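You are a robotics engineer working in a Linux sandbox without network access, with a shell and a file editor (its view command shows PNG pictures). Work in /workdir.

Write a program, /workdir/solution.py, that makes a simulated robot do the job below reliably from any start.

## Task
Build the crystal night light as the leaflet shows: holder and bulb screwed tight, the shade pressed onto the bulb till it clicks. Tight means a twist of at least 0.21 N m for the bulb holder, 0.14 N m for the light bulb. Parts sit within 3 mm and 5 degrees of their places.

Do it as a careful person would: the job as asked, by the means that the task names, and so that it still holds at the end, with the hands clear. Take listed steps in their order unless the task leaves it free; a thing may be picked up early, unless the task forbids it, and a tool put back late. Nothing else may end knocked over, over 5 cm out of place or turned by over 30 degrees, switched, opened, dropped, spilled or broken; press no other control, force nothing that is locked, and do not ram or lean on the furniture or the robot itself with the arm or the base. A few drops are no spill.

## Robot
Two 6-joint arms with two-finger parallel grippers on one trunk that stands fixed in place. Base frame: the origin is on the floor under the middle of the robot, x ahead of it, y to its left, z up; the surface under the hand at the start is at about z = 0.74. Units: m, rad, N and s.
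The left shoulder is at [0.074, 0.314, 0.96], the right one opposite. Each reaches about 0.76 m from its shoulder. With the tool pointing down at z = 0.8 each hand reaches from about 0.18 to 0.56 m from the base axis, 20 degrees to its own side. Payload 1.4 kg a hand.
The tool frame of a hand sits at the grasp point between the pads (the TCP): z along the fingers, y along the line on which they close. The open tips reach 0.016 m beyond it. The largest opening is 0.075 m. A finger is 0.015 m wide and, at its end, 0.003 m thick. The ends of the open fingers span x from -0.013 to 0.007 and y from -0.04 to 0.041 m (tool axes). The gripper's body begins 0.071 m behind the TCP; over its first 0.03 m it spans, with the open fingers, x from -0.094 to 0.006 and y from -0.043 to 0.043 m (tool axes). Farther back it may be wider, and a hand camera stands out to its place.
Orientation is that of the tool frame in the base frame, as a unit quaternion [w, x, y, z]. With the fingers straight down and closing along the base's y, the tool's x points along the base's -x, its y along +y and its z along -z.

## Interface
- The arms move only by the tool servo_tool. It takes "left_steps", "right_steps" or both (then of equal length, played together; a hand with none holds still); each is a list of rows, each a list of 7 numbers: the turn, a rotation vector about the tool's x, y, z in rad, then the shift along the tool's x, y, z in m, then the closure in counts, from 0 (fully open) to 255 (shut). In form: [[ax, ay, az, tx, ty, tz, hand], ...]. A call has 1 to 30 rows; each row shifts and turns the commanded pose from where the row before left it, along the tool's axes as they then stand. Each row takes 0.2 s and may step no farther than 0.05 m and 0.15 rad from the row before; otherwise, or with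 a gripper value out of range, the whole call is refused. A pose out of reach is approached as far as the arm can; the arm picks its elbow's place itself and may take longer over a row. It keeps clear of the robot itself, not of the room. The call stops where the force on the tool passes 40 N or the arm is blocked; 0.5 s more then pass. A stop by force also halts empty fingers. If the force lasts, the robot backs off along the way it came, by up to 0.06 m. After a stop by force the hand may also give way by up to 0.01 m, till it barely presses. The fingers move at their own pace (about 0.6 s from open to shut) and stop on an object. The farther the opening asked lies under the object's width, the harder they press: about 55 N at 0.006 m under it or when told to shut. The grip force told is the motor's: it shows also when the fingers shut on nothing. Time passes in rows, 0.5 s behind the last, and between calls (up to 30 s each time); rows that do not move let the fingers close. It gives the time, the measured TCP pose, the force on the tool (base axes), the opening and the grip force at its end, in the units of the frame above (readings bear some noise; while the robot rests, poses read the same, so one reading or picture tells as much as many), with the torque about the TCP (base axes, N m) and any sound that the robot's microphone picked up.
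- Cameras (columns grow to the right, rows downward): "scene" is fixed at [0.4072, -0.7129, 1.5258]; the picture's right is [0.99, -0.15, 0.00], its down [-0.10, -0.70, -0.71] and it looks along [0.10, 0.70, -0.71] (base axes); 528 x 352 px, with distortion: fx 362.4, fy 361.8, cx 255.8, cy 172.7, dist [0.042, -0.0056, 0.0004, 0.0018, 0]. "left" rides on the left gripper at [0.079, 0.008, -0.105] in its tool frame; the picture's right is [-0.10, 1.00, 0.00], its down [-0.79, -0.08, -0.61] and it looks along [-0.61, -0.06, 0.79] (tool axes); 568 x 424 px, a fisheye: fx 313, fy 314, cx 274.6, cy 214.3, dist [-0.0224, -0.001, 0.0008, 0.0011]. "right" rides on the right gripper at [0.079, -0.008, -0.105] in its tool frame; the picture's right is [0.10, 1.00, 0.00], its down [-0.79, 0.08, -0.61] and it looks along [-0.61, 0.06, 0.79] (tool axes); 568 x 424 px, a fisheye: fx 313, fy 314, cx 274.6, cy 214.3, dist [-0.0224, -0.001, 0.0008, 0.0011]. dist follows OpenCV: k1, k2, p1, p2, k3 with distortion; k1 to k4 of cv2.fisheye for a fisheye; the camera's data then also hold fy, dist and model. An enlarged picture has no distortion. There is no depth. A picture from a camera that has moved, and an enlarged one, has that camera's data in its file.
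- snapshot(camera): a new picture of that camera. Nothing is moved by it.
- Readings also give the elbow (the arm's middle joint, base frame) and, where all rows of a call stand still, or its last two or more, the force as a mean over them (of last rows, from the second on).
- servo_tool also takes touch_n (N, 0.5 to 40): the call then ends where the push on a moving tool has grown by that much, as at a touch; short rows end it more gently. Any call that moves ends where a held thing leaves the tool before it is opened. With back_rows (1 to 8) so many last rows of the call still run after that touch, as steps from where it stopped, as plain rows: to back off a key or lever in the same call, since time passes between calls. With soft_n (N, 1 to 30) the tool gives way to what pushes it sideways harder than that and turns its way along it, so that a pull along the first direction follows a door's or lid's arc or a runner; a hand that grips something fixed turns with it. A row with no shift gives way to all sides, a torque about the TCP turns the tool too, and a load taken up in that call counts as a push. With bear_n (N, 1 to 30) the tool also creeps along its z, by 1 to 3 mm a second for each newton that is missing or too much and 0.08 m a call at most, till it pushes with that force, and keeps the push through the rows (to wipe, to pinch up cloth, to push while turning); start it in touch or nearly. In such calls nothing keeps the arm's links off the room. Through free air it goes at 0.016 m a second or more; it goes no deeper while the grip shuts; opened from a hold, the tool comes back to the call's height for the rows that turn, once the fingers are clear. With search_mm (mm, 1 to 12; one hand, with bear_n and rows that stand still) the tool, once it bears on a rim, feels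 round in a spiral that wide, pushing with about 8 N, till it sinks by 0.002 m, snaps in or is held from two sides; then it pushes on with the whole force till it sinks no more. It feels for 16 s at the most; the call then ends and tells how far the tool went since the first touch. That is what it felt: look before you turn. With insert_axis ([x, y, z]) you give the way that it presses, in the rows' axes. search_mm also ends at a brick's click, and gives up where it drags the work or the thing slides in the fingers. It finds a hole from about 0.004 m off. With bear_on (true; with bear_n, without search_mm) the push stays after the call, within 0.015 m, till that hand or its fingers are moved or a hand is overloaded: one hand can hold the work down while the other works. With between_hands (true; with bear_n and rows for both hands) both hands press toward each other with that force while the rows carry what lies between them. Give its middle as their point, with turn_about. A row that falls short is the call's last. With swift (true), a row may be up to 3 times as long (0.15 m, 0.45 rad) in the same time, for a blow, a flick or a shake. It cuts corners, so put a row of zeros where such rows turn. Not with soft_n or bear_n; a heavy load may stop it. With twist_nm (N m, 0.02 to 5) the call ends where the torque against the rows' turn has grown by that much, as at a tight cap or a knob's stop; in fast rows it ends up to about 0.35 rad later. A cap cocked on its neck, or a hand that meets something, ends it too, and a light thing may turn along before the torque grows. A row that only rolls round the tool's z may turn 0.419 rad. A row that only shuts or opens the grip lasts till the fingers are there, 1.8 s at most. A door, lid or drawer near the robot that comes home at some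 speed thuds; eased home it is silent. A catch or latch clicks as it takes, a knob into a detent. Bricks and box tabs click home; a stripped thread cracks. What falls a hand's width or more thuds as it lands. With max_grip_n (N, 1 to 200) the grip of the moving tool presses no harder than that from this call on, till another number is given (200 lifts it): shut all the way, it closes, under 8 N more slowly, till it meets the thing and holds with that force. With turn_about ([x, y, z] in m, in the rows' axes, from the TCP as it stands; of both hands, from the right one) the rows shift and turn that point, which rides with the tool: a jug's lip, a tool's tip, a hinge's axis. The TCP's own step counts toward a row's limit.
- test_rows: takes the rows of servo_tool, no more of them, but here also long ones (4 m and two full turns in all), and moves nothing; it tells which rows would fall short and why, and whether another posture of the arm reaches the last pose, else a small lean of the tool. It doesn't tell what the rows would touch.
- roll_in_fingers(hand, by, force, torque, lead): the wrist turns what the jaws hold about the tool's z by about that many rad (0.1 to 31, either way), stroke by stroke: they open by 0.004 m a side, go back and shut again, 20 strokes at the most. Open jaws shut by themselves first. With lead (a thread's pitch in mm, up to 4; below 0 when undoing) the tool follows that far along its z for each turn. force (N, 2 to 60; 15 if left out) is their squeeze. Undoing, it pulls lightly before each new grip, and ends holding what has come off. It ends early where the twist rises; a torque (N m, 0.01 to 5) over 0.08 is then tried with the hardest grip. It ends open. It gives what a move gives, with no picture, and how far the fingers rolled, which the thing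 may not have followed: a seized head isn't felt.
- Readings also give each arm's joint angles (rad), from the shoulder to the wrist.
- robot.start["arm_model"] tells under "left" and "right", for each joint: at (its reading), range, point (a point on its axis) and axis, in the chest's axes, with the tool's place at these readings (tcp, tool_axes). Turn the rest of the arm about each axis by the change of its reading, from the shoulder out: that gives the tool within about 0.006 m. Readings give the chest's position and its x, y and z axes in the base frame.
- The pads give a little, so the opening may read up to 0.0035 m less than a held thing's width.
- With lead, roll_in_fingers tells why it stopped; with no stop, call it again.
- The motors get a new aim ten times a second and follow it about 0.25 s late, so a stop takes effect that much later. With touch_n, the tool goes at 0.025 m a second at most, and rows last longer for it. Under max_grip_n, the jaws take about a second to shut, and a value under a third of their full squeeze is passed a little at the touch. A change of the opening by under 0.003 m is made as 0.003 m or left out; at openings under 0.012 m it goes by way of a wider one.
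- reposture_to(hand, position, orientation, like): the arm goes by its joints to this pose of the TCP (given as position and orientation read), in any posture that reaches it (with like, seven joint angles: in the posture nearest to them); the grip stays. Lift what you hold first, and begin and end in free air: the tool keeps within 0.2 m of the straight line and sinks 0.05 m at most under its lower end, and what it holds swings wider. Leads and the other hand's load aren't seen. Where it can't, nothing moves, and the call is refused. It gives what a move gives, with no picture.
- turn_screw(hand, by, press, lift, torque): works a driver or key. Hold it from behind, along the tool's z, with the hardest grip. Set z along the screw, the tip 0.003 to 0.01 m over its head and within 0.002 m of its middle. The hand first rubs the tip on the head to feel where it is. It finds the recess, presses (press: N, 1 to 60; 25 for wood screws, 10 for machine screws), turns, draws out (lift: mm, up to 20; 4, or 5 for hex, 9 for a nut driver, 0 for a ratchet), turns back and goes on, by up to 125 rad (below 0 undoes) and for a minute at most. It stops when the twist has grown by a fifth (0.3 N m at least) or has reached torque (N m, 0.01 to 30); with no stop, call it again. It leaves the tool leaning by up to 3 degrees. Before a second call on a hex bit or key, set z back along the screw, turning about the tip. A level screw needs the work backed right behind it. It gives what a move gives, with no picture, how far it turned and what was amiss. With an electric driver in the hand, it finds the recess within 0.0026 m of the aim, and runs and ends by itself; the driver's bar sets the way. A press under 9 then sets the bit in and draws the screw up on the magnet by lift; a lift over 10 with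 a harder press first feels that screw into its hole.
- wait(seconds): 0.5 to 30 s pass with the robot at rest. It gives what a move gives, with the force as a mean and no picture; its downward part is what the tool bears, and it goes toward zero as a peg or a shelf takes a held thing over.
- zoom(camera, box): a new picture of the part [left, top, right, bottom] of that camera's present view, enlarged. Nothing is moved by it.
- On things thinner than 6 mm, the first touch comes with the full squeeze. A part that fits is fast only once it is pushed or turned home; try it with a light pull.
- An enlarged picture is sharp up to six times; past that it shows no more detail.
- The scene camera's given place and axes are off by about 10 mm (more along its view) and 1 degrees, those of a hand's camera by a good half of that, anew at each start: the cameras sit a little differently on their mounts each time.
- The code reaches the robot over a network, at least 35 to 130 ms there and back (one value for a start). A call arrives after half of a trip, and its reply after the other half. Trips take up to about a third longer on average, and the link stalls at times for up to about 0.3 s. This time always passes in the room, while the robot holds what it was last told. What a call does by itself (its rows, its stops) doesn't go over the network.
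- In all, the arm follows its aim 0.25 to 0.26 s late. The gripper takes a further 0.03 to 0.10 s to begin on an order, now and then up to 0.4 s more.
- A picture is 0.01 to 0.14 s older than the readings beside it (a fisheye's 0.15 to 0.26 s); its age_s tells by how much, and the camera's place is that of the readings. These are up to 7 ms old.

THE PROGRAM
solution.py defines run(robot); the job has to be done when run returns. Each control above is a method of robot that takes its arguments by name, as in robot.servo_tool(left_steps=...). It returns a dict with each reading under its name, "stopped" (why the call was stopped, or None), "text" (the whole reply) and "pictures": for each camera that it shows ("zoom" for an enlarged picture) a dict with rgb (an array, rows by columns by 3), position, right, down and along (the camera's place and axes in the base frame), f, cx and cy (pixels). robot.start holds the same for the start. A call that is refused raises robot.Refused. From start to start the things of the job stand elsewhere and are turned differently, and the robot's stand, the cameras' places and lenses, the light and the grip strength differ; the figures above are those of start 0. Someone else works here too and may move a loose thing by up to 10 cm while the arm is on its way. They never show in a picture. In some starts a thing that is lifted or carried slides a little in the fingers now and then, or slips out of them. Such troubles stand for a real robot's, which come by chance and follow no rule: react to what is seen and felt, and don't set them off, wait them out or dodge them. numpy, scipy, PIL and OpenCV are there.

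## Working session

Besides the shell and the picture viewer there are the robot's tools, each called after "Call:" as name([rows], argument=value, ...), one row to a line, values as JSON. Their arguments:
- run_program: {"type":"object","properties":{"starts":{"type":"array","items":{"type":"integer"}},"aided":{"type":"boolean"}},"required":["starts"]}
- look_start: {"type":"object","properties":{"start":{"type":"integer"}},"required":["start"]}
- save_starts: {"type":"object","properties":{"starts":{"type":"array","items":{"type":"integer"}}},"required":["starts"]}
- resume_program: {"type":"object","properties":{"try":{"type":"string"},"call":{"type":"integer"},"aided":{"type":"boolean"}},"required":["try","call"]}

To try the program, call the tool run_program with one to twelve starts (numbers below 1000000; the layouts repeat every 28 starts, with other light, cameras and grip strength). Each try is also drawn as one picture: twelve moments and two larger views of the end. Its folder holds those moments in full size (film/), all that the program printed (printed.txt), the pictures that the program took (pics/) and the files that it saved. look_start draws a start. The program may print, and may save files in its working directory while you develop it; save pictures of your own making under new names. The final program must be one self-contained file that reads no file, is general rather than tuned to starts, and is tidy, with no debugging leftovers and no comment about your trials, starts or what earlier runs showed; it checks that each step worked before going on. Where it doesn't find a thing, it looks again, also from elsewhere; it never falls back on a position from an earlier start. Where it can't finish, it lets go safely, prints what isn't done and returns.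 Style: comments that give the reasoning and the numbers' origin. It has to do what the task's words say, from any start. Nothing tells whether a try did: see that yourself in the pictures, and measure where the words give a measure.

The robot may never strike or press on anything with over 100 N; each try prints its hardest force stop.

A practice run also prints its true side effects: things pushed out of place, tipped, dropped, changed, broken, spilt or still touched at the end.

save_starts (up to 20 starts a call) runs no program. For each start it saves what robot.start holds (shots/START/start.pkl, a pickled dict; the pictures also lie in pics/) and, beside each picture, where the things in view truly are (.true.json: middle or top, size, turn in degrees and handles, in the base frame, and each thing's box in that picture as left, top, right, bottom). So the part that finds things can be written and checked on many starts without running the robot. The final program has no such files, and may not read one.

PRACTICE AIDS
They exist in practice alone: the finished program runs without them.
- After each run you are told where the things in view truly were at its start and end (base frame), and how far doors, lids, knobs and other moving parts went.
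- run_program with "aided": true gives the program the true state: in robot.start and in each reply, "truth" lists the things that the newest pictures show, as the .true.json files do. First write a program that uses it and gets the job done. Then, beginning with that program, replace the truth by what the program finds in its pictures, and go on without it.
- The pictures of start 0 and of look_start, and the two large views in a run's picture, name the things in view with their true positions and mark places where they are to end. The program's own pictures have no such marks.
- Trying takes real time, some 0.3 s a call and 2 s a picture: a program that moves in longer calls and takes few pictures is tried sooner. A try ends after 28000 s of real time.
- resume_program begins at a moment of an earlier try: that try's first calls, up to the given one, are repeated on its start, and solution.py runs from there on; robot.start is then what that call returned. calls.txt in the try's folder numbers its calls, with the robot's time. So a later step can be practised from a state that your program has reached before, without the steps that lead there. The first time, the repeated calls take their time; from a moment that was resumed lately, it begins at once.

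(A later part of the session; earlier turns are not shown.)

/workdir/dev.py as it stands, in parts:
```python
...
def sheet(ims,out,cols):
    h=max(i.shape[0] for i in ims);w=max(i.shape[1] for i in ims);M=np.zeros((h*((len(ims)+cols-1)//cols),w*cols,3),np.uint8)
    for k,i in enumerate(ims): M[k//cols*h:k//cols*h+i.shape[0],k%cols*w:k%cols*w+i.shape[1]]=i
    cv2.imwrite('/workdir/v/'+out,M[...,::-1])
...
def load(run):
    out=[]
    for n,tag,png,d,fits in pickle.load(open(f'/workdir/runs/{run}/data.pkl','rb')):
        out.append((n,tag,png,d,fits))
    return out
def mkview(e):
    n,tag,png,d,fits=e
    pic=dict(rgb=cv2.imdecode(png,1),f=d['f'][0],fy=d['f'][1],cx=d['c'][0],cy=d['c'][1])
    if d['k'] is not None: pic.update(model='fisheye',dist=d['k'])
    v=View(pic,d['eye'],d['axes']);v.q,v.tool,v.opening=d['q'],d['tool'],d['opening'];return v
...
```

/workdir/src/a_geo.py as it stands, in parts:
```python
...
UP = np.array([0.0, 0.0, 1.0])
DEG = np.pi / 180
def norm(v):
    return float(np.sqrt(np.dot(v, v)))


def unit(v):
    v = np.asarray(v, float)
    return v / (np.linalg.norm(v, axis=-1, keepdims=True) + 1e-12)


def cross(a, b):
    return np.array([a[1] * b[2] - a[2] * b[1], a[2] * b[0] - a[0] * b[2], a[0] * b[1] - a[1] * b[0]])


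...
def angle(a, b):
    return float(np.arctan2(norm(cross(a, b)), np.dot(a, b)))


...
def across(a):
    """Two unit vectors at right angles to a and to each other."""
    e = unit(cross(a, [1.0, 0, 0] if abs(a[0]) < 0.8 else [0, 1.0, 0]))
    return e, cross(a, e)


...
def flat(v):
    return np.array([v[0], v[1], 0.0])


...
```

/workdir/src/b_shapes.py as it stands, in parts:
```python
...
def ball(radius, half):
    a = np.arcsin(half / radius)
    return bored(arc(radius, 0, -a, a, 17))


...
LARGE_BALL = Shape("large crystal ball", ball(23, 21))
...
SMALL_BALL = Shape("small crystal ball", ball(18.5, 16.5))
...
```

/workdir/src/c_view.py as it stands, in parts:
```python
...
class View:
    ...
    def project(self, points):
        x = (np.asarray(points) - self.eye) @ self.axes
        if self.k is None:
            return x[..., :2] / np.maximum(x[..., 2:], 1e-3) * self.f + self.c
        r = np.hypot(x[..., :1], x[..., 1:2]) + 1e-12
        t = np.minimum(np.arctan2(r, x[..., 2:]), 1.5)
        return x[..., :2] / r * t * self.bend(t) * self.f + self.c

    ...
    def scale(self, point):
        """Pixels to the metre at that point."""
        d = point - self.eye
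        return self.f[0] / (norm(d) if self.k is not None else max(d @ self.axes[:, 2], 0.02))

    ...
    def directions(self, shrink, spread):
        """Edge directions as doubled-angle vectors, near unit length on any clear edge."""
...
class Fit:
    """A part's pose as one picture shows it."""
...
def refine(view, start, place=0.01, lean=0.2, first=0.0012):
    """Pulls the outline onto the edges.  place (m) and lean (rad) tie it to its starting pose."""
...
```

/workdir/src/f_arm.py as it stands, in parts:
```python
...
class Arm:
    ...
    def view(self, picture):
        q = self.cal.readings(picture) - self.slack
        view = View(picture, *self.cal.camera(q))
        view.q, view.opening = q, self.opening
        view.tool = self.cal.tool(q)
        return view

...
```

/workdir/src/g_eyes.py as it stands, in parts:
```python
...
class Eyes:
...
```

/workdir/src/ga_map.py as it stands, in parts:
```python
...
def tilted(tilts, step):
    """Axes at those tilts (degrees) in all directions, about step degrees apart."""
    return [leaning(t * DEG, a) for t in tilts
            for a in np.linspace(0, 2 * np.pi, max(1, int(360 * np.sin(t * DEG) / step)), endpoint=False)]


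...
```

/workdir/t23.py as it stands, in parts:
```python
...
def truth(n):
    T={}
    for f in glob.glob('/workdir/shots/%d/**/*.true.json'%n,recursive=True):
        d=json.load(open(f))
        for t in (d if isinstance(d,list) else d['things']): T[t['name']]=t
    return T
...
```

Call:
run_program(starts=[56,57,59,60,62,65,66,68,69,72,73,74], aided=true)

```text
start 56: the program ran to its end; ended at 84 s after 72 calls; force stops 0; side effects: none; picture: runs/037_start56/film.png
truly, at the start (base frame, m): night light foot middle [0.462, 0.002, 0.838], turned -28.0 degrees; bronze collar middle [0.309, 0.271, 0.746], turned 84.0 degrees; large crystal ball middle [0.505, 0.295, 0.769], turned 93.0 degrees; brass bead middle [0.348, 0.17, 0.75], turned -96.0 degrees; small crystal ball middle [0.567, 0.429, 0.758], turned 89.0 degrees; drip dish middle [0.594, 0.269, 0.759], turned 88.0 degrees; candle sleeve middle [0.459, 0.206, 0.767], turned 9.0 degrees; bulb holder middle [0.406, -0.356, 0.763], turned 60.0 degrees; light bulb middle [0.482, -0.183, 0.756], turned -77.0 degrees; small lampshade middle [0.529, -0.346, 0.795], turned -84.0 degrees; crystal ball board middle [0.495, 0.248, 0.749], turned -96.0 degrees; lampshade board middle [0.458, -0.344, 0.751], turned -97.0 degrees; folded blue t-shirt middle [0.465, -0.76, 0.771], turned -89.0 degrees; folded blue t-shirt middle [0.475, -0.755, 0.75], turned -91.0 degrees
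truly, at the end (base frame, m): night light foot middle [0.462, 0.002, 0.838], turned -28.0 degrees; bronze collar middle [0.309, 0.271, 0.746], turned 84.0 degrees; large crystal ball middle [0.505, 0.295, 0.769], turned 93.0 degrees; brass bead middle [0.348, 0.17, 0.75], turned -96.0 degrees; small crystal ball middle [0.567, 0.429, 0.758], turned 89.0 degrees; drip dish middle [0.594, 0.269, 0.759], turned 88.0 degrees; candle sleeve middle [0.459, 0.206, 0.767], turned 9.0 degrees; bulb holder middle [0.406, -0.356, 0.763], turned 60.0 degrees; light bulb middle [0.482, -0.183, 0.756], turned -77.0 degrees; small lampshade middle [0.529, -0.346, 0.795], turned -84.0 degrees; crystal ball board middle [0.495, 0.248, 0.749], turned -96.0 degrees; lampshade board middle [0.458, -0.344, 0.751], turned -97.0 degrees; folded blue t-shirt middle [0.465, -0.76, 0.771], turned -89.0 degrees; folded blue t-shirt middle [0.475, -0.755, 0.75], turned -91.0 degrees

start 57: the program ran to its end; ended at 88 s after 85 calls; force stops 0; side effects: none; picture: runs/037_start57/film.png
truly, at the start (base frame, m): night light foot middle [0.539, -0.05, 0.838], turned 137.0 degrees; bronze collar middle [0.324, 0.243, 0.754], turned -90.0 degrees; large crystal ball middle [0.372, -0.006, 0.763], turned 33.0 degrees; brass bead middle [0.4, 0.336, 0.754], turned -117.0 degrees; small crystal ball middle [0.468, 0.14, 0.764], turned -120.0 degrees; drip dish middle [0.484, 0.335, 0.759], turned 4.0 degrees; candle sleeve middle [0.614, 0.254, 0.751], turned -99.0 degrees; bulb holder middle [0.324, -0.19, 0.763], turned 150.0 degrees; light bulb middle [0.309, -0.43, 0.756], turned 36.0 degrees; small lampshade middle [0.446, -0.338, 0.795], turned -51.0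 degrees; crystal ball board middle [0.451, 0.225, 0.749], turned -98.0 degrees; lampshade board middle [0.423, -0.305, 0.751], turned -103.0 degrees
truly, at the end (base frame, m): night light foot middle [0.539, -0.05, 0.838], turned 137.0 degrees; bronze collar middle [0.324, 0.243, 0.754], turned -90.0 degrees; large crystal ball middle [0.372, -0.006, 0.763], turned 33.0 degrees; brass bead middle [0.4, 0.336, 0.754], turned -117.0 degrees; small crystal ball middle [0.468, 0.14, 0.764], turned -120.0 degrees; drip dish middle [0.484, 0.335, 0.759], turned 4.0 degrees; candle sleeve middle [0.614, 0.254, 0.751], turned -99.0 degrees; bulb holder middle [0.324, -0.19, 0.763], turned 150.0 degrees; light bulb middle [0.309, -0.43, 0.756], turned 36.0 degrees; small lampshade middle [0.446, -0.338, 0.795], turned -51.0 degrees; crystal ball board middle [0.451, 0.225, 0.749], turned -98.0 degrees; night light leaflet middle [0.745, -0.095, 0.873], turned -94.0 degrees; lampshade board middle [0.423, -0.305, 0.751], turned -103.0 degrees; folded blue t-shirt middle [0.465, -0.76, 0.771], turned -89.0 degrees; folded blue t-shirt middle [0.475, -0.755, 0.75], turned -91.0 degrees

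start 59: the program ran to its end; ended at 81 s after 71 calls; force stops 0; side effects: none; picture: runs/037_start59/film.png
truly, at the start (base frame, m): night light foot middle [0.609, -0.047, 0.838], turned 150.0 degrees; bronze collar middle [0.614, 0.347, 0.754], turned -160.0 degrees; large crystal ball middle [0.389, 0.314, 0.769], turned -118.0 degrees; brass bead middle [0.526, 0.118, 0.746], turned -21.0 degrees; small crystal ball middle [0.379, 0.254, 0.764], turned -10.0 degrees; drip dish middle [0.64, 0.192, 0.757], turned 72.0 degrees; candle sleeve middle [0.527, 0.373, 0.767], turned -43.0 degrees; bulb holder middle [0.399, -0.29, 0.763], turned -33.0 degrees; light bulb middle [0.42, -0.422, 0.764], turned 64.0 degrees; small lampshade middle [0.593, -0.29, 0.795], turned 50.0 degrees; lampshade board middle [0.516, -0.319, 0.751], turned -92.0 degrees; crystal ball board middle [0.515, 0.29, 0.749], turned -99.0 degrees
truly, at the end (base frame, m): night light foot middle [0.609, -0.047, 0.838], turned 150.0 degrees; bronze collar middle [0.614, 0.347, 0.754], turned -160.0 degrees; large crystal ball middle [0.389, 0.314, 0.769], turned -118.0 degrees; brass bead middle [0.526, 0.118, 0.746], turned -21.0 degrees; small crystal ball middle [0.379, 0.254, 0.764], turned -10.0 degrees; drip dish middle [0.64, 0.192, 0.757], turned 72.0 degrees; candle sleeve middle [0.527, 0.373, 0.767], turned -43.0 degrees; bulb holder middle [0.399, -0.29, 0.763], turned -33.0 degrees; light bulb middle [0.42, -0.422, 0.764], turned 64.0 degrees; small lampshade middle [0.593, -0.29, 0.795], turned 50.0 degrees; crystal ball board middle [0.515, 0.29, 0.749], turned -99.0 degrees; lampshade board middle [0.516, -0.319, 0.751], turned -92.0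 degrees; folded blue t-shirt middle [0.515, -0.76, 0.771], turned -89.0 degrees; folded blue t-shirt middle [0.525, -0.756, 0.75], turned -91.0 degrees

start 60: the program ran to its end; ended at 83 s after 80 calls; force stops 0; side effects: none; picture: runs/037_start60/film.png
truly, at the start (base frame, m): night light foot middle [0.47, 0.04, 0.838], turned 76.0 degrees; bronze collar middle [0.477, 0.427, 0.753], turned -126.0 degrees; large crystal ball middle [0.364, 0.453, 0.769], turned 14.0 degrees; brass bead middle [0.27, 0.211, 0.746], turned 66.0 degrees; small crystal ball middle [0.302, 0.296, 0.764], turned -133.0 degrees; drip dish middle [0.291, 0.37, 0.759], turned -92.0 degrees; candle sleeve middle [0.316, 0.222, 0.751], turned -3.0 degrees; bulb holder middle [0.216, -0.317, 0.755], turned 134.0 degrees; light bulb middle [0.218, -0.153, 0.761], turned 92.0 degrees; small lampshade middle [0.399, -0.266, 0.795], turned 106.0 degrees; crystal ball board middle [0.341, 0.368, 0.749], turned -92.0 degrees; lampshade board middle [0.367, -0.184, 0.751], turned -78.0 degrees; folded blue t-shirt middle [0.365, -0.66, 0.771], turned -89.0 degrees; folded blue t-shirt middle [0.375, -0.655, 0.75], turned -91.0 degrees
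truly, at the end (base frame, m): night light foot middle [0.47, 0.04, 0.838], turned 76.0 degrees; bronze collar middle [0.477, 0.427, 0.753], turned -126.0 degrees; large crystal ball middle [0.364, 0.453, 0.769], turned 14.0 degrees; small crystal ball middle [0.302, 0.296, 0.764], turned -133.0 degrees; drip dish middle [0.291, 0.37, 0.759], turned -92.0 degrees; candle sleeve middle [0.316, 0.222, 0.751], turned -3.0 degrees; bulb holder middle [0.216, -0.317, 0.755], turned 134.0 degrees; light bulb middle [0.218, -0.153, 0.761], turned 92.0 degrees; small lampshade middle [0.399, -0.266, 0.795], turned 106.0 degrees; crystal ball board middle [0.341, 0.368, 0.749], turned -92.0 degrees; folded blue t-shirt middle [0.365, -0.66, 0.771], turned -89.0 degrees; folded blue t-shirt middle [0.375, -0.655, 0.75], turned -91.0 degrees; night light leaflet middle [0.697, 0.148, 0.873], turned -77.0 degrees; lampshade board middle [0.367, -0.184, 0.751], turned -78.0 degrees

start 62: the program ran to its end; ended at 86 s after 83 calls; force stops 0; side effects: none; picture: runs/037_start62/film.png
truly, at the start (base frame, m): night light foot middle [0.414, 0.051, 0.838], turned -141.0 degrees; bronze collar middle [0.234, 0.376, 0.753], turned -5.0 degrees; large crystal ball middle [0.387, 0.303, 0.769], turned -88.0 degrees; brass bead middle [0.244, 0.471, 0.75], turned 40.0 degrees; small crystal ball middle [0.481, 0.272, 0.764], turned 20.0 degrees; drip dish middle [0.317, 0.343, 0.759], turned -93.0 degrees; candle sleeve middle [0.362, 0.227, 0.767], turned 143.0 degrees; bulb holder middle [0.285, -0.35, 0.755], turned 178.0 degrees; light bulb middle [0.21, -0.23, 0.763], turned 159.0 degrees; small lampshade middle [0.39, -0.279, 0.795],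 turned -168.0 degrees; crystal ball board middle [0.367, 0.34, 0.749], turned -93.0 degrees; lampshade board middle [0.321, -0.19, 0.751], turned -77.0 degrees; folded blue t-shirt middle [0.365, -0.66, 0.771], turned -89.0 degrees; folded blue t-shirt middle [0.375, -0.656, 0.75], turned -91.0 degrees; night light leaflet middle [0.689, 0.156, 0.873], turned -74.0 degrees
truly, at the end (base frame, m): night light foot middle [0.414, 0.051, 0.838], turned -141.0 degrees; bronze collar middle [0.234, 0.376, 0.753], turned -5.0 degrees; large crystal ball middle [0.387, 0.303, 0.769], turned -88.0 degrees; brass bead middle [0.244, 0.471, 0.75], turned 40.0 degrees; small crystal ball middle [0.481, 0.272, 0.764], turned 20.0 degrees; drip dish middle [0.317, 0.343, 0.759], turned -93.0 degrees; candle sleeve middle [0.362, 0.227, 0.767], turned 143.0 degrees; bulb holder middle [0.285, -0.35, 0.755], turned 178.0 degrees; small lampshade middle [0.39, -0.279, 0.795], turned -168.0 degrees; crystal ball board middle [0.367, 0.34, 0.749], turned -93.0 degrees; night light leaflet middle [0.689, 0.156, 0.873], turned -74.0 degrees; folded blue t-shirt middle [0.365, -0.66, 0.771], turned -89.0 degrees; folded blue t-shirt middle [0.375, -0.656, 0.75], turned -91.0 degrees; lampshade board middle [0.321, -0.19, 0.751], turned -77.0 degrees

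start 65: the program ran to its end; ended at 80 s after 82 calls; force stops 0; side effects: none; picture: runs/037_start65/film.png
truly, at the start (base frame, m): night light foot middle [0.33, -0.121, 0.838], turned -75.0 degrees; bronze collar middle [0.461, 0.168, 0.754], turned 0.0 degrees; large crystal ball middle [0.457, 0.239, 0.769], turned -45.0 degrees; brass bead middle [0.409, 0.056, 0.746], turned 2.0 degrees; small crystal ball middle [0.27, 0.201, 0.764], turned -24.0 degrees; drip dish middle [0.485, 0.062, 0.753], turned -40.0 degrees; candle sleeve middle [0.432, 0.347, 0.751], turned -178.0 degrees; bulb holder middle [0.236, -0.482, 0.763], turned 166.0 degrees; light bulb middle [0.451, -0.458, 0.764], turned 154.0 degrees; small lampshade middle [0.49, -0.246, 0.791], turned -83.0 degrees; lampshade board middle [0.35, -0.37, 0.751], turned -90.0 degrees; crystal ball board middle [0.344, 0.202, 0.749], turned -90.0 degrees; folded blue t-shirt middle [0.365, -0.81, 0.771], turned -89.0 degrees; folded blue t-shirt middle [0.375, -0.805, 0.75], turned -91.0 degrees
truly, at the end (base frame, m): night light foot middle [0.33, -0.121, 0.838], turned -75.0 degrees; bronze collar middle [0.461, 0.168, 0.754], turned 0.0 degrees; large crystal ball middle [0.457, 0.239, 0.769], turned -45.0 degrees; brass bead middle [0.409, 0.056, 0.746], turned 2.0 degrees; small crystal ball middle [0.27, 0.201, 0.764], turned -24.0 degrees; drip dish middle [0.485, 0.062, 0.753], turned -40.0 degrees; candle sleeve middle [0.432, 0.347, 0.751], turned -178.0 degrees; bulb holder middle [0.236, -0.482, 0.763], turned 166.0 degrees; light bulb middle [0.451, -0.458, 0.764], turned 154.0 degrees; small lampshade middle [0.49, -0.246, 0.791], turned -83.0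 degrees; crystal ball board middle [0.344, 0.202, 0.749], turned -90.0 degrees; lampshade board middle [0.35, -0.37, 0.751], turned -90.0 degrees; folded blue t-shirt middle [0.365, -0.81, 0.771], turned -89.0 degrees; folded blue t-shirt middle [0.375, -0.805, 0.75], turned -91.0 degrees

start 66: the program ran to its end; ended at 91 s after 82 calls; force stops 0; side effects: none; picture: runs/037_start66/film.png
truly, at the start (base frame, m): night light foot middle [0.409, -0.141, 0.838], turned -23.0 degrees; bronze collar middle [0.556, 0.257, 0.754], turned 80.0 degrees; large crystal ball middle [0.335, 0.447, 0.761], turned 161.0 degrees; brass bead middle [0.452, 0.098, 0.754], turned 104.0 degrees; small crystal ball middle [0.536, 0.376, 0.756], turned -12.0 degrees; drip dish middle [0.313, 0.204, 0.752], turned -69.0 degrees; candle sleeve middle [0.434, 0.224, 0.767], turned 102.0 degrees; bulb holder middle [0.331, -0.446, 0.763], turned 122.0 degrees; light bulb middle [0.382, -0.365, 0.764], turned -34.0 degrees; small lampshade middle [0.497, -0.439, 0.795], turned -51.0 degrees; lampshade board middle [0.452, -0.371, 0.751], turned -99.0 degrees; crystal ball board middle [0.473, 0.193, 0.749], turned -86.0 degrees; folded blue t-shirt middle [0.465, -0.81, 0.771], turned -89.0 degrees
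truly, at the end (base frame, m): night light foot middle [0.409, -0.141, 0.838], turned -23.0 degrees; bronze collar middle [0.556, 0.257, 0.754], turned 80.0 degrees; large crystal ball middle [0.335, 0.447, 0.761], turned 161.0 degrees; brass bead middle [0.452, 0.098, 0.754], turned 104.0 degrees; small crystal ball middle [0.536, 0.376, 0.756], turned -12.0 degrees; drip dish middle [0.313, 0.204, 0.752], turned -69.0 degrees; candle sleeve middle [0.434, 0.224, 0.767], turned 102.0 degrees; bulb holder middle [0.331, -0.446, 0.763], turned 122.0 degrees; light bulb middle [0.382, -0.365, 0.764], turned -34.0 degrees; small lampshade middle [0.497, -0.439, 0.795], turned -51.0 degrees; crystal ball board middle [0.473, 0.193, 0.749], turned -86.0 degrees; lampshade board middle [0.452, -0.371, 0.751], turned -99.0 degrees; night light leaflet middle [0.744, 0.03, 0.873], turned -90.0 degrees; folded blue t-shirt middle [0.465, -0.81, 0.771], turned -89.0 degrees; folded blue t-shirt middle [0.475, -0.806, 0.75], turned -91.0 degrees

start 68: the program ran to its end; ended at 89 s after 82 calls; force stops 0; side effects: none; picture: runs/037_start68/film.png
truly, at the start (base frame, m): night light foot middle [0.576, -0.055, 0.838], turned 19.0 degrees; bronze collar middle [0.321, 0.304, 0.752], turned 84.0 degrees; large crystal ball middle [0.429, 0.247, 0.769], turned -98.0 degrees; brass bead middle [0.576, 0.176, 0.754], turned 83.0 degrees; small crystal ball middle [0.344, 0.473, 0.756], turned -74.0 degrees; drip dish middle [0.595, 0.242, 0.756], turned -168.0 degrees; candle sleeve middle [0.412, 0.377, 0.767], turned 3.0 degrees; bulb holder middle [0.359, -0.321, 0.763], turned 91.0 degrees; light bulb middle [0.32, -0.241, 0.764],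 turned -1.0 degrees; small lampshade middle [0.482, -0.326, 0.795], turned -159.0 degrees; lampshade board middle [0.451, -0.311, 0.751], turned -82.0 degrees; crystal ball board middle [0.457, 0.281, 0.749], turned -93.0 degrees; folded blue t-shirt middle [0.465, -0.71, 0.771], turned -89.0 degrees; folded blue t-shirt middle [0.475, -0.705, 0.75], turned -91.0 degrees
truly, at the end (base frame, m): night light foot middle [0.576, -0.055, 0.838], turned 19.0 degrees; bronze collar middle [0.321, 0.304, 0.752], turned 84.0 degrees; large crystal ball middle [0.429, 0.247, 0.769], turned -98.0 degrees; brass bead middle [0.576, 0.176, 0.754], turned 83.0 degrees; small crystal ball middle [0.344, 0.473, 0.756], turned -74.0 degrees; drip dish middle [0.595, 0.242, 0.756], turned -168.0 degrees; candle sleeve middle [0.412, 0.377, 0.767], turned 3.0 degrees; bulb holder middle [0.359, -0.321, 0.763], turned 91.0 degrees; light bulb middle [0.32, -0.241, 0.764], turned -1.0 degrees; small lampshade middle [0.482, -0.326, 0.795], turned -159.0 degrees; crystal ball board middle [0.457, 0.281, 0.749], turned -93.0 degrees; folded blue t-shirt middle [0.465, -0.71, 0.771], turned -89.0 degrees; folded blue t-shirt middle [0.475, -0.705, 0.75], turned -91.0 degrees; lampshade board middle [0.451, -0.311, 0.751], turned -82.0 degrees

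start 69: the program ran to its end; ended at 83 s after 76 calls; force stops 0; side effects: none; picture: runs/037_start69/film.png
truly, at the start (base frame, m): night light foot middle [0.453, 0.129, 0.838], turned 5.0 degrees; bronze collar middle [0.302, 0.461, 0.754], turned -56.0 degrees; large crystal ball middle [0.454, 0.389, 0.769], turned -50.0 degrees; brass bead middle [0.536, 0.308, 0.754], turned -95.0 degrees; small crystal ball middle [0.376, 0.29, 0.764], turned 48.0 degrees; drip dish middle [0.523, 0.49, 0.759], turned 13.0 degrees; candle sleeve middle [0.404, 0.495, 0.767], turned 79.0 degrees; bulb holder middle [0.283, -0.166, 0.763], turned 19.0 degrees; light bulb middle [0.266, -0.089, 0.764], turned -28.0 degrees; small lampshade middle [0.407, -0.034, 0.794], turned 159.0 degrees; crystal ball board middle [0.416, 0.409, 0.749], turned -81.0 degrees; lampshade board middle [0.374, -0.165, 0.751], turned -86.0 degrees
truly, at the end (base frame, m): night light foot middle [0.541, 0.168, 0.838], turned 2.0 degrees; bronze collar middle [0.302, 0.461, 0.754], turned -56.0 degrees; large crystal ball middle [0.454, 0.389, 0.769], turned -50.0 degrees; brass bead middle [0.536, 0.308, 0.754], turned -95.0 degrees; small crystal ball middle [0.376, 0.29, 0.764], turned 48.0 degrees; drip dish middle [0.523, 0.49, 0.759], turned 13.0 degrees; candle sleeve middle [0.404, 0.495, 0.767], turned 79.0 degrees; bulb holder middle [0.285, -0.166, 0.763], turned 11.0 degrees; light bulb middle [0.266, -0.089, 0.764], turned -28.0 degrees; small lampshade middle [0.407, -0.034, 0.794], turned 159.0 degrees; crystal ball board middle [0.416, 0.409, 0.749], turned -81.0 degrees; folded blue t-shirt middle [0.415, -0.61, 0.771], turned -89.0 degrees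; folded blue t-shirt middle [0.425, -0.606, 0.75], turned -91.0 degrees; night light leaflet middle [0.744, 0.188, 0.873], turned -95.0 degrees; lampshade board middle [0.374, -0.165, 0.751], turned -86.0 degrees

start 72: the program ran to its end; ended at 92 s after 89 calls; force stops 0; side effects: none; picture: runs/037_start72/film.png
truly, at the start (base frame, m): night light foot middle [0.427, 0.008, 0.838], turned 61.0 degrees; bronze collar middle [0.321, 0.252, 0.754], turned -124.0 degrees; large crystal ball middle [0.482, 0.272, 0.769], turned 61.0 degrees; brass bead middle [0.495, 0.424, 0.751], turned 56.0 degrees; small crystal ball middle [0.426, 0.159, 0.756], turned 108.0 degrees; drip dish middle [0.215, 0.414, 0.752], turned 3.0 degrees; candle sleeve middle [0.327, 0.438, 0.751], turned -176.0 degrees; bulb holder middle [0.246, -0.28, 0.763], turned -6.0 degrees; light bulb middle [0.232, -0.078, 0.756], turned -68.0 degrees; small lampshade middle [0.438, -0.292, 0.795], turned 123.0 degrees; crystal ball board middle [0.379, 0.29, 0.749], turned -83.0 degrees; lampshade board middle [0.366, -0.28, 0.751], turned -101.0 degrees; night light leaflet middle [0.668, -0.082, 0.873], turned -84.0 degrees
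truly, at the end (base frame, m): night light foot middle [0.427, 0.008, 0.838], turned 61.0 degrees; bronze collar middle [0.321, 0.252, 0.754], turned -124.0 degrees; large crystal ball middle [0.482, 0.272, 0.769], turned 61.0 degrees; brass bead middle [0.495, 0.424, 0.751], turned 56.0 degrees; small crystal ball middle [0.426, 0.159, 0.756], turned 108.0 degrees; drip dish middle [0.215, 0.414, 0.752], turned 3.0 degrees; candle sleeve middle [0.327, 0.438, 0.751], turned -176.0 degrees; light bulb middle [0.232, -0.078, 0.756], turned -68.0 degrees; small lampshade middle [0.438, -0.292, 0.795], turned 123.0 degrees; crystal ball board middle [0.379, 0.29, 0.749], turned -83.0 degrees; folded blue t-shirt middle [0.365, -0.71, 0.771], turned -89.0 degrees; folded blue t-shirt middle [0.375, -0.706, 0.75], turned -91.0 degrees; night light leaflet middle [0.668, -0.082, 0.873], turned -84.0 degrees; lampshade board middle [0.366, -0.28, 0.751], turned -101.0 degrees

start 73: the program ran to its end; ended at 77 s after 71 calls; force stops 0; side effects: none; picture: runs/037_start73/film.png
truly, at the start (base frame, m): night light foot middle [0.522, -0.067, 0.838], turned -17.0 degrees; bronze collar middle [0.416, 0.308, 0.754], turned 64.0 degrees; large crystal ball middle [0.338, 0.29, 0.769], turned -30.0 degrees; brass bead middle [0.312, 0.204, 0.751], turned -144.0 degrees; small crystal ball middle [0.674, 0.178, 0.758], turned -101.0 degrees; drip dish middle [0.4, 0.207, 0.759], turned -77.0 degrees; candle sleeve middle [0.346, 0.105, 0.767], turned -95.0 degrees; bulb holder middle [0.308, -0.265, 0.763], turned 8.0 degrees; light bulb middle [0.401, -0.465, 0.764], turned -112.0 degrees; small lampshade middle [0.543, -0.249, 0.792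], turned 168.0 degrees; lampshade board middle [0.436, -0.373, 0.751], turned -84.0 degrees; crystal ball board middle [0.449, 0.218, 0.749], turned -77.0 degrees
truly, at the end (base frame, m): night light foot middle [0.522, -0.067, 0.838], turned -17.0 degrees; bronze collar middle [0.416, 0.308, 0.754], turned 64.0 degrees; large crystal ball middle [0.338, 0.29, 0.769], turned -30.0 degrees; brass bead middle [0.312, 0.204, 0.751], turned -144.0 degrees; small crystal ball middle [0.674, 0.178, 0.758], turned -101.0 degrees; drip dish middle [0.4, 0.207, 0.759], turned -77.0 degrees; candle sleeve middle [0.346, 0.105, 0.767], turned -95.0 degrees; bulb holder middle [0.308, -0.265, 0.763], turned 8.0 degrees; light bulb middle [0.401, -0.465, 0.764], turned -112.0 degrees; small lampshade middle [0.543, -0.249, 0.792], turned 168.0 degrees; crystal ball board middle [0.449, 0.218, 0.749], turned -77.0 degrees; lampshade board middle [0.436, -0.373, 0.751], turned -84.0 degrees; night light leaflet middle [0.751, -0.209, 0.873], turned -84.0 degrees; folded blue t-shirt middle [0.465, -0.81, 0.771], turned -89.0 degrees; folded blue t-shirt middle [0.475, -0.806, 0.75], turned -91.0 degrees

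start 74: the program ran to its end; ended at 83 s after 79 calls; force stops 0; side effects: none; picture: runs/037_start74/film.png
truly, at the start (base frame, m): night light foot middle [0.305, -0.028, 0.838], turned -168.0 degrees; bronze collar middle [0.263, 0.353, 0.754], turned -73.0 degrees; large crystal ball middle [0.555, 0.294, 0.761], turned 37.0 degrees; brass bead middle [0.373, 0.223, 0.754], turned 32.0 degrees; small crystal ball middle [0.407, 0.329, 0.764], turned -160.0 degrees; drip dish middle [0.26, 0.243, 0.759], turned -164.0 degrees; candle sleeve middle [0.345, 0.324, 0.767], turned -73.0 degrees; bulb holder middle [0.392, -0.39, 0.763], turned 60.0 degrees; light bulb middle [0.335, -0.485, 0.756], turned -93.0 degrees; small lampshade middle [0.392, -0.238, 0.795], turned 46.0 degrees; crystal ball board middle [0.35, 0.23, 0.749], turned -96.0 degrees; lampshade board middle [0.36, -0.294, 0.751], turned -66.0 degrees; night light leaflet middle [0.711, -0.081, 0.873], turned -102.0 degrees
truly, at the end (base frame, m): night light foot middle [0.305, -0.028, 0.838], turned -168.0 degrees; large crystal ball middle [0.555, 0.294, 0.761], turned 37.0 degrees; brass bead middle [0.373, 0.223, 0.754], turned 32.0 degrees; small crystal ball middle [0.366, 0.284, 0.764], turned -159.0 degrees; drip dish middle [0.26, 0.243, 0.759], turned -164.0 degrees; candle sleeve middle [0.345, 0.324, 0.767], turned -73.0 degrees; bulb holder middle [0.392, -0.39, 0.763], turned 60.0 degrees; light bulb middle [0.335, -0.485, 0.756], turned -93.0 degrees; small lampshade middle [0.392, -0.238, 0.795], turned 46.0 degrees; crystal ball board middle [0.35, 0.23, 0.749], turned -96.0 degrees; folded blue t-shirt middle [0.365, -0.76, 0.771],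 turned -89.0 degrees; lampshade board middle [0.36, -0.294, 0.751], turned -66.0 degrees; folded blue t-shirt middle [0.375, -0.756, 0.75], turned -91.0 degrees
```

```bash
cd /workdir && grep -h -A8 -E "Traceback" runs/037_*/log.txt | head -30; grep RESULT runs/037_*/log.txt | cut -c15-; cat > t29.py <<'E'
from dev import *
rows={}
for d in sorted(glob.glob('runs/%s*'%sys.argv[1])):
    T=pickle.load(open(d+'/truth.pkl','rb'))
    for n,tag,png,dd,fits in load(d[5:]):
        if tag=='new':
            nm,c,a,sc=fits[0];e=norm(flat(c-T[nm]['centre']))
            rows.setdefault(nm,[[],[]])[int(e>.05)].append((sc,d[-2:],n))
for nm,(g,b) in rows.items(): print(nm,'true',np.sort([x[0] for x in g]),'false',[(round(x[0],2),x[1],x[2]) for x in sorted(b)[::-1][:5]],len(b))
E
python3 t29.py 037
```

```text
56/log.txt:66 RESULT pshade 3/-1(0.85,0) t foot 2/-0(0.78,0) p dish 6/-1(0.80,1) t bulb 1/-0(0.82,1) holder 2/1(0.66,2) collar 4/1(0.87,3) sleeve 3/-1(0.91,4) s bead 2/0(0.85,-2) l ball 4/-0(0.63,2) l ball 7/0(0.69,-52) front 0.250
57/log.txt:66 RESULT pshade 1/1(0.81,2) t foot 7/-0(0.78,0) p dish 3/0(0.77,2) t bulb 3/2(0.63,-10) holder 4/1(0.78,0) collar 2/-1(0.84,6) sleeve 4/0(0.90,0) s bead 3/2(0.76,14) l ball 5/-4(0.64,-32) l ball 5/-0(0.73,6) front 0.254
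59/log.txt:61 RESULT pshade 4/-1(0.83,0) t foot 3/-0(0.74,0) p dish 2/-1(0.77,-3) t bulb 4/-1(0.88,-3) holder 2/-1(0.72,-1) collar 3/-0(0.89,3) sleeve 2/0(0.81,1) s bead 1/-1(0.87,2) l ball 1/2(0.65,4) l ball 1/2(0.76,3) front 0.300
60/log.txt:64 RESULT pshade 2/-1(0.63,0) t foot 3/-0(0.79,0) p dish 1/0(0.86,2) t bulb 2/3(0.66,1) holder 3/-0(0.70,1) collar 1/1(0.78,-2) sleeve 2/-1(0.77,-2) s bead 3/-0(0.87,2) l ball 1/0(0.78,2) l ball 2/1(0.67,1) front 0.152
62/log.txt:64 RESULT pshade 5/0(0.63,1) t foot 4/-0(0.59,0) p dish 3/0(0.80,1) t bulb 6/4(0.88,2) holder 5/1(0.86,4) collar 3/0(0.92,0) sleeve 2/-1(0.84,2) s bead 3/4(0.85,-1) l ball 2/1(0.71,3) l ball 2/0(0.68,2) front 0.150
65/log.txt:63 RESULT pshade 2/0(0.78,-2) t foot 7/-0(0.79,0) p dish 2/-0(0.78,-1) t bulb 4/1(0.83,0) holder 3/5(0.82,0) collar 2/-2(0.93,1) sleeve 3/-1(0.87,0) s bead 3/-1(0.84,2) l ball 2/-1(0.64,2) l ball 3/1(0.76,3) front 0.152
66/log.txt:68 RESULT pshade 6/2(0.87,4) t foot 10/-0(0.81,0) p dish 6/3(0.87,-1) t bulb 5/1(0.72,-5) holder 4/0(0.62,-0) collar 6/-0(0.90,2) sleeve 5/1(0.90,4) s bead 6/0(0.92,3) l ball 2/2(0.67,3) l ball 4/-0(0.74,-178) front 0.248
68/log.txt:67 RESULT pshade 4/0(0.84,1) t foot 12/0(0.76,0) p dish 6/-3(0.80,2) t bulb 9/-2(0.69,-6) holder 5/1(0.81,3) collar 6/1(0.94,1) sleeve 6/-0(0.86,1) s bead 5/-4(0.73,3) l ball 5/-1(0.72,2) l ball 6/1(0.71,-178) front 0.248
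69/log.txt:62 RESULT pshade 8/-2(0.62,0) t foot 6/-0(0.76,0) p dish 5/0(0.78,4) t bulb 7/-0(0.81,-2) holder 7/-0(0.76,1) collar 4/1(0.85,4) sleeve 4/1(0.84,5) s bead 5/-0(0.75,1) l ball 4/0(0.81,3) l ball 5/1(0.72,2) front 0.194
72/log.txt:71 RESULT pshade 8/1(0.84,0) t foot 3/-0(0.82,0) p dish 6/3(0.86,3) t bulb 4/3(0.59,-11) holder 3/1(0.72,5) collar 2/1(0.88,3) sleeve 5/1(0.84,2) s bead 6/1(0.78,-0) l ball 3/-0(0.70,2) l ball 1/-1(0.80,6) front 0.154
73/log.txt:63 RESULT pshade 2/6(0.76,-2) t foot 2/-0(0.76,0) p dish 2/-1(0.77,1) t bulb 2/-0(0.82,-2) holder 1/1(0.81,0) collar 2/-1(0.90,1) sleeve 1/-3(0.80,1) s bead 2/-1(0.86,-0) l ball 2/-0(0.69,2) l ball 4/0(0.71,-51) front 0.252
74/log.txt:63 RESULT pshade 3/1(0.80,2) t foot 12/-0(0.59,0) p dish 8/1(0.87,4) t bulb 1/3(0.69,-8) holder 2/1(0.84,-3) collar 7/1(0.88,4) sleeve 6/0(0.82,6) s bead 8/-0(0.67,3) l ball 8/-1(0.69,-177) l ball 7/1(0.70,6) front 0.158
small lampshade true [0.51 0.56 0.62 0.62 0.63 0.63 0.67 0.69 0.75 0.76 0.78 0.8  0.81 0.81 0.82 0.83 0.84 0.84 0.84 0.85 0.85 0.86 0.87 0.87 0.9 ] false [(0.38, '62', 8), (0.36, '68', 21), (0.36, '68', 16), (0.36, '56', 22), (0.35, '56', 2)] 35
night light foot true [0.38 0.39 0.39 0.39 0.41 0.44 0.54 0.59 0.59 0.74 0.76 0.76 0.76 0.78 0.78 0.79 0.79 0.81 0.82] false [(0.4, '72', 10), (0.29, '72', 21), (0.28, '72', 33), (0.27, '65', 12), (0.26, '72', 16)] 15
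light bulb true [0.43 0.59 0.63 0.66 0.69 0.69 0.72 0.77 0.81 0.82 0.82 0.83 0.88 0.88] false [(0.56, '69', 17), (0.54, '60', 12), (0.53, '69', 18), (0.52, '69', 8), (0.51, '60', 21)] 15
bulb holder true [0.42 0.42 0.42 0.52 0.62 0.66 0.7  0.72 0.72 0.75 0.76 0.78 0.81 0.81 0.82 0.84 0.86] false [(0.55, '69', 13), (0.52, '73', 10), (0.49, '73', 7), (0.48, '72', 35), (0.48, '60', 16)] 47
bronze collar true [0.78 0.84 0.85 0.87 0.88 0.88 0.89 0.9  0.9  0.92 0.93 0.94] false [(0.54, '66', 31), (0.54, '68', 32), (0.51, '73', 29), (0.47, '62', 28), (0.44, '57', 25)] 10
candle sleeve true [0.77 0.8  0.81 0.82 0.84 0.84 0.84 0.86 0.87 0.9  0.9  0.91] false [(0.4, '66', 45), (0.33, '60', 41), (0.33, '60', 35), (0.31, '62', 43)] 4
brass bead true [0.67 0.73 0.75 0.76 0.78 0.84 0.85 0.85 0.86 0.87 0.87 0.92] false [(0.57, '65', 39), (0.43, '69', 35), (0.42, '57', 26), (0.31, '65', 37)] 4
small crystal ball true [0.67 0.68 0.69 0.7  0.71 0.71 0.72 0.73 0.74 0.76 0.76 0.8 ] false [(0.78, '74', 35), (0.7, '74', 32), (0.69, '74', 42), (0.63, '74', 30), (0.54, '65', 42)] 26
large crystal ball true [0.63 0.64 0.64 0.65 0.67 0.69 0.69 0.7  0.71 0.72 0.78 0.81] false [(0.61, '62', 39), (0.59, '57', 28), (0.34, '59', 24), (0.34, '60', 30), (0.33, '65', 45)] 20
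drip dish true [0.46 0.77 0.77 0.77 0.78 0.78 0.8  0.8  0.8  0.86 0.86 0.87 0.87] false [] 0
```

```bash
cd /workdir && cat > t30.py <<'E'
from dev import *
ims=[]
for r,nm in (('56',SMALL_BALL),('57',LARGE_BALL),('73',SMALL_BALL),('66',LARGE_BALL),('59',LARGE_BALL),('62',SMALL_BALL)):
    row=[]
    for e in load('037_start'+r):
        if e[1] in('new','ball') and e[4][0][0]==nm.name and (e[1]=='ball' or e[4][0][3]>.62):
            v=mkview(e);f=Fit(nm,e[4][0][1],e[4][0][2]);c=v.project(f.centre);rr=nm.reach*v.scale(f.centre)*1.25;k=300/2/rr
            im=cv2.warpAffine(np.clip(v.rgb,0,255).astype(np.uint8),np.float32([[k,0,k*(rr-c[0])],[0,k,k*(rr-c[1])]]),(300,300),flags=cv2.INTER_AREA)
            cv2.putText(im,'%s %s %d %.2f v%.0f'%(r,e[1],e[0],e[4][0][3],angle(v.eye-f.centre,UP)/DEG),(3,12),0,.42,(255,0,0),1,cv2.LINE_AA);row.append(im)
    ims+=(row[-4:]+[np.zeros((300,300,3),np.uint8)]*4)[:4]
sheet(ims[:16],'a.png',4)
E
python3 t30.py
```

```text
(no output)
```

View /workdir/v/a.png

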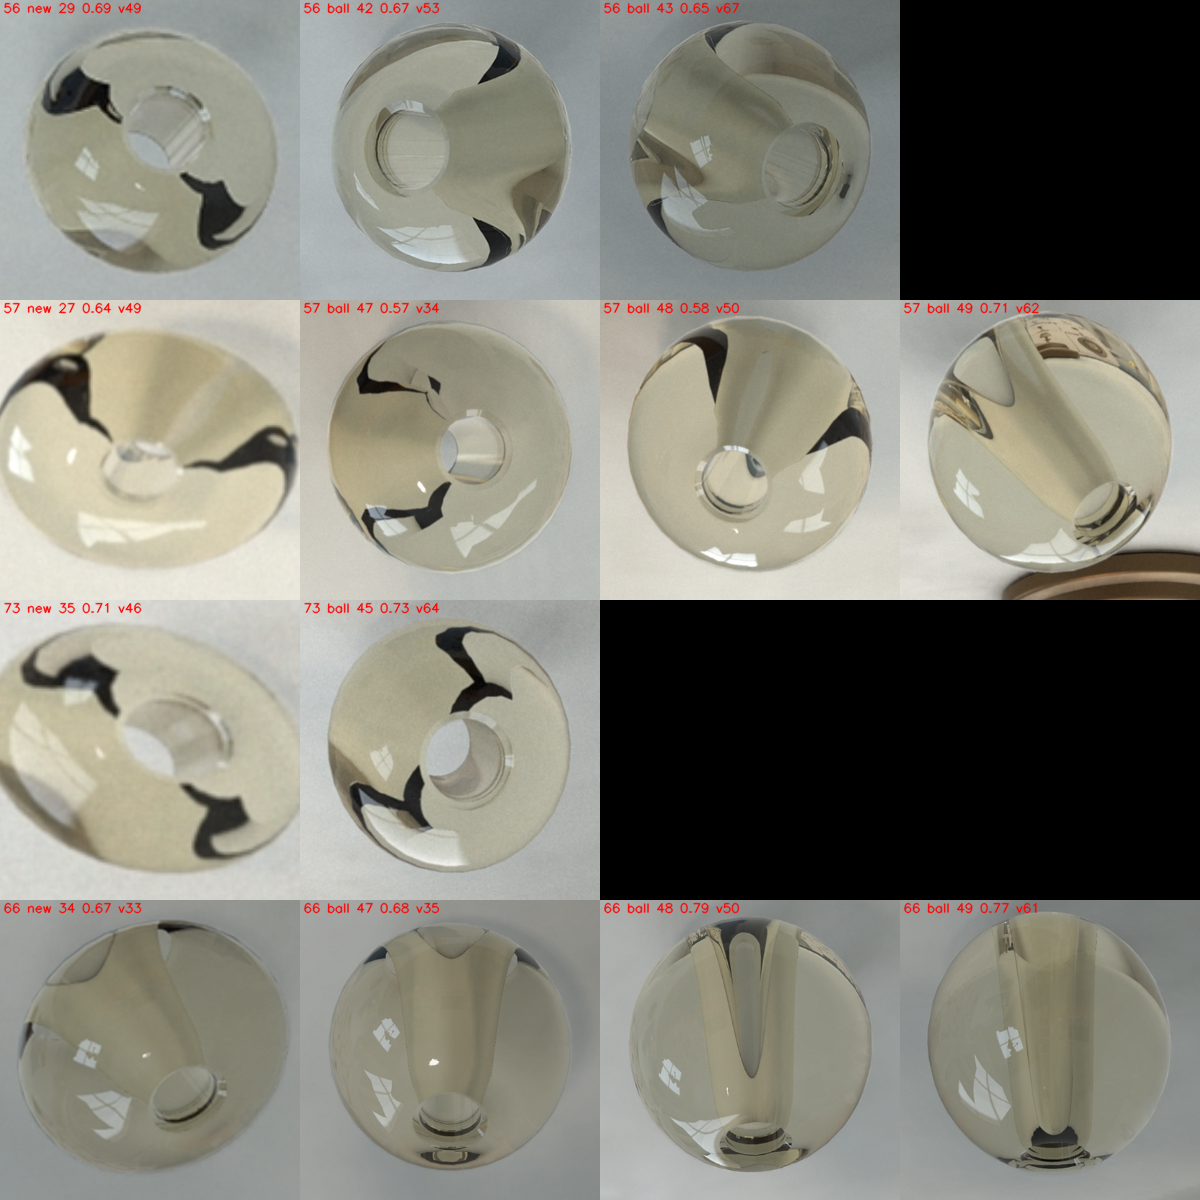

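```bash
cd /workdir && cat > t31.py <<'E'
from dev import *
class Mouth:
    """The ring round the bore's end that faces the eye."""
    def __init__(s,ball): s.ball=ball;s.radius=s.reach=ball.radius
def bore_axes(view,fit,keep=4):
    shape=fit.shape;to=unit(view.eye-fit.centre);e=np.array(across(to))
    axes=np.array(tilted(np.arange(0,64,2.),2.))@np.r_[e,[to]]
    a=unit(np.cross(axes,e[0]));b=np.cross(axes,a);phi=np.linspace(0,2*np.pi,32,endpoint=False)[:,None]
    out=np.cos(phi)*a[:,None]+np.sin(phi)*b[:,None];tan=np.roll(out,-8,1)
    shrink=max(1,int(view.scale(fit.centre)*0.00035));field=view.directions(shrink,1.0)
    score=0
    for r,z in ((.0055,shape.top-.001),(.0065,shape.top)):
        pts=fit.centre+axes[:,None]*z+r*out;u=view.project(pts);t=unit(view.project(pts+1e-4*tan)-u)
        f=cv2.remap(field,(u/shrink).astype(np.float32),None,cv2.INTER_LINEAR)
        score=score+np.mean(f[...,0]*(t[...,1]**2-t[...,0]**2)-f[...,1]*2*t[...,0]*t[...,1],1)/2
    found=[]
    for k in np.argsort(-score):
        if all(angle(axes[k],x)>.2 for x,_ in found): found.append((axes[k],score[k]))
        if len(found)==keep: break
    return found
E=Eyes.__new__(Eyes);ims=[]
for d in sorted(glob.glob('runs/037*')):
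    T=pickle.load(open(d+'/truth.pkl','rb'))
    for nm in (LARGE_BALL,SMALL_BALL):
      out=[]
      for e in load(d[5:]):
        if e[1] in('new','ball') and e[4][0][0]==nm.name and (e[1]=='ball' or e[4][0][3]>.62):
            v=mkview(e);f=Fit(nm,e[4][0][1],e[4][0][2]);B=bore_axes(v,f,2)
            g=refine(v,Fit(nm,f.centre,B[0][0]),.002,.05,.0006)
            a=g.axis*np.sign(g.axis[2]);out.append('v%2.0f %.2f/%.2f t%.0f,%.0f;'%(angle(v.eye-f.centre,B[0][0])/DEG,B[0][1],B[1][1],angle(a,UP)/DEG,np.arctan2(a[1],a[0])/DEG*(a[2]<.98)))
      print(d[-2:],nm.name[:1],T[nm.name]['tilt'],*out)
E
python3 t31.py
```

```text
56 l 0 v30 0.52/0.23 t1,0; v36 0.62/0.33 t1,-0; v52 0.63/0.36 t0,-0; v62 0.41/0.34 t67,-21;
56 s 58 v14 0.35/0.33 t57,-177; v22 0.51/0.37 t58,-176; v28 0.46/0.30 t59,-173;
57 l 35 v12 0.32/0.25 t37,112; v12 0.38/0.29 t35,111; v18 0.46/0.29 t36,110; v42 0.49/0.40 t36,112;
57 s 0 v40 0.51/0.32 t9,0; v32 0.57/0.34 t1,0; v50 0.43/0.27 t0,-0; v62 0.59/0.33 t0,0;
59 l 0 v32 0.51/0.24 t4,-0; v34 0.58/0.28 t0,0; v50 0.64/0.41 t1,-0; v62 0.44/0.32 t0,0;
59 s 0 v30 0.61/0.34 t3,0; v34 0.60/0.37 t1,0; v50 0.55/0.37 t0,-0; v62 0.48/0.33 t2,-0;
60 l 0 v34 0.45/0.27 t2,-0; v34 0.41/0.33 t1,-0; v50 0.56/0.31 t1,-0; v62 0.35/0.33 t0,-0;
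60 s 0 v20 0.46/0.29 t1,-0; v34 0.64/0.39 t1,-0; v48 0.56/0.31 t1,0;
62 l 0 v12 0.44/0.30 t4,-0; v38 0.68/0.31 t0,-0; v52 0.64/0.33 t0,-0; v62 0.42/0.30 t0,-0;
62 s 0 v28 0.69/0.30 t4,-0; v36 0.65/0.36 t0,-0; v52 0.49/0.35 t0,-0; v56 0.39/0.32 t75,60;
65 l 0 v24 0.67/0.23 t1,0; v38 0.64/0.32 t1,0; v52 0.62/0.33 t1,-0; v60 0.38/0.36 t69,-29;
65 s 0 v22 0.59/0.25 t2,0; v36 0.62/0.38 t0,0; v52 0.46/0.33 t0,-0;
66 l 0 v32 0.43/0.24 t3,-0; v36 0.41/0.29 t0,-0; v50 0.44/0.26 t1,0; v62 0.44/0.25 t1,0;
66 s 180 v46 0.39/0.26 t2,-0; v34 0.48/0.36 t0,0; v50 0.51/0.28 t0,0; v50 0.34/0.34 t14,-150;
68 l 0 v18 0.49/0.24 t2,-0; v36 0.63/0.29 t1,-0; v50 0.62/0.45 t1,-0; v62 0.44/0.30 t1,-0;
68 s 180 v32 0.40/0.26 t2,-0; v36 0.45/0.34 t1,-0; v50 0.45/0.29 t1,0; v62 0.38/0.26 t1,-0;
69 l 0 v40 0.47/0.22 t4,-0; v36 0.62/0.26 t0,-0; v52 0.56/0.28 t0,-0; v60 0.36/0.33 t76,-86;
69 s 0 v32 0.55/0.27 t4,0; v36 0.58/0.40 t1,0; v52 0.54/0.35 t1,-0; v60 0.33/0.32 t44,-90;
72 l 0 v28 0.63/0.22 t1,0; v38 0.63/0.29 t0,-0; v54 0.56/0.31 t0,0; v62 0.43/0.35 t66,-24;
72 s 0 v38 0.50/0.32 t6,0; v38 0.57/0.42 t0,0; v54 0.46/0.28 t0,0; v62 0.43/0.30 t0,0;
73 l 0 v24 0.52/0.21 t1,0; v34 0.59/0.30 t1,-0; v48 0.55/0.40 t1,0; v62 0.38/0.35 t0,0;
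73 s 58 v14 0.37/0.33 t59,178; v62 0.51/0.46 t44,-99;
74 l 180 v36 0.41/0.23 t3,-0; v38 0.57/0.25 t1,-0; v54 0.63/0.39 t0,0; v62 0.41/0.38 t66,-23;
74 s 0 v38 0.55/0.34 t6,-0; v36 0.29/0.20 t8,-0; v38 0.30/0.22 t6,-0; v38 0.42/0.26 t4,0; v40 0.35/0.22 t5,0; v38 0.59/0.36 t0,-0; v52 0.60/0.39 t1,0; v44 0.20/0.18 t87,56;
```

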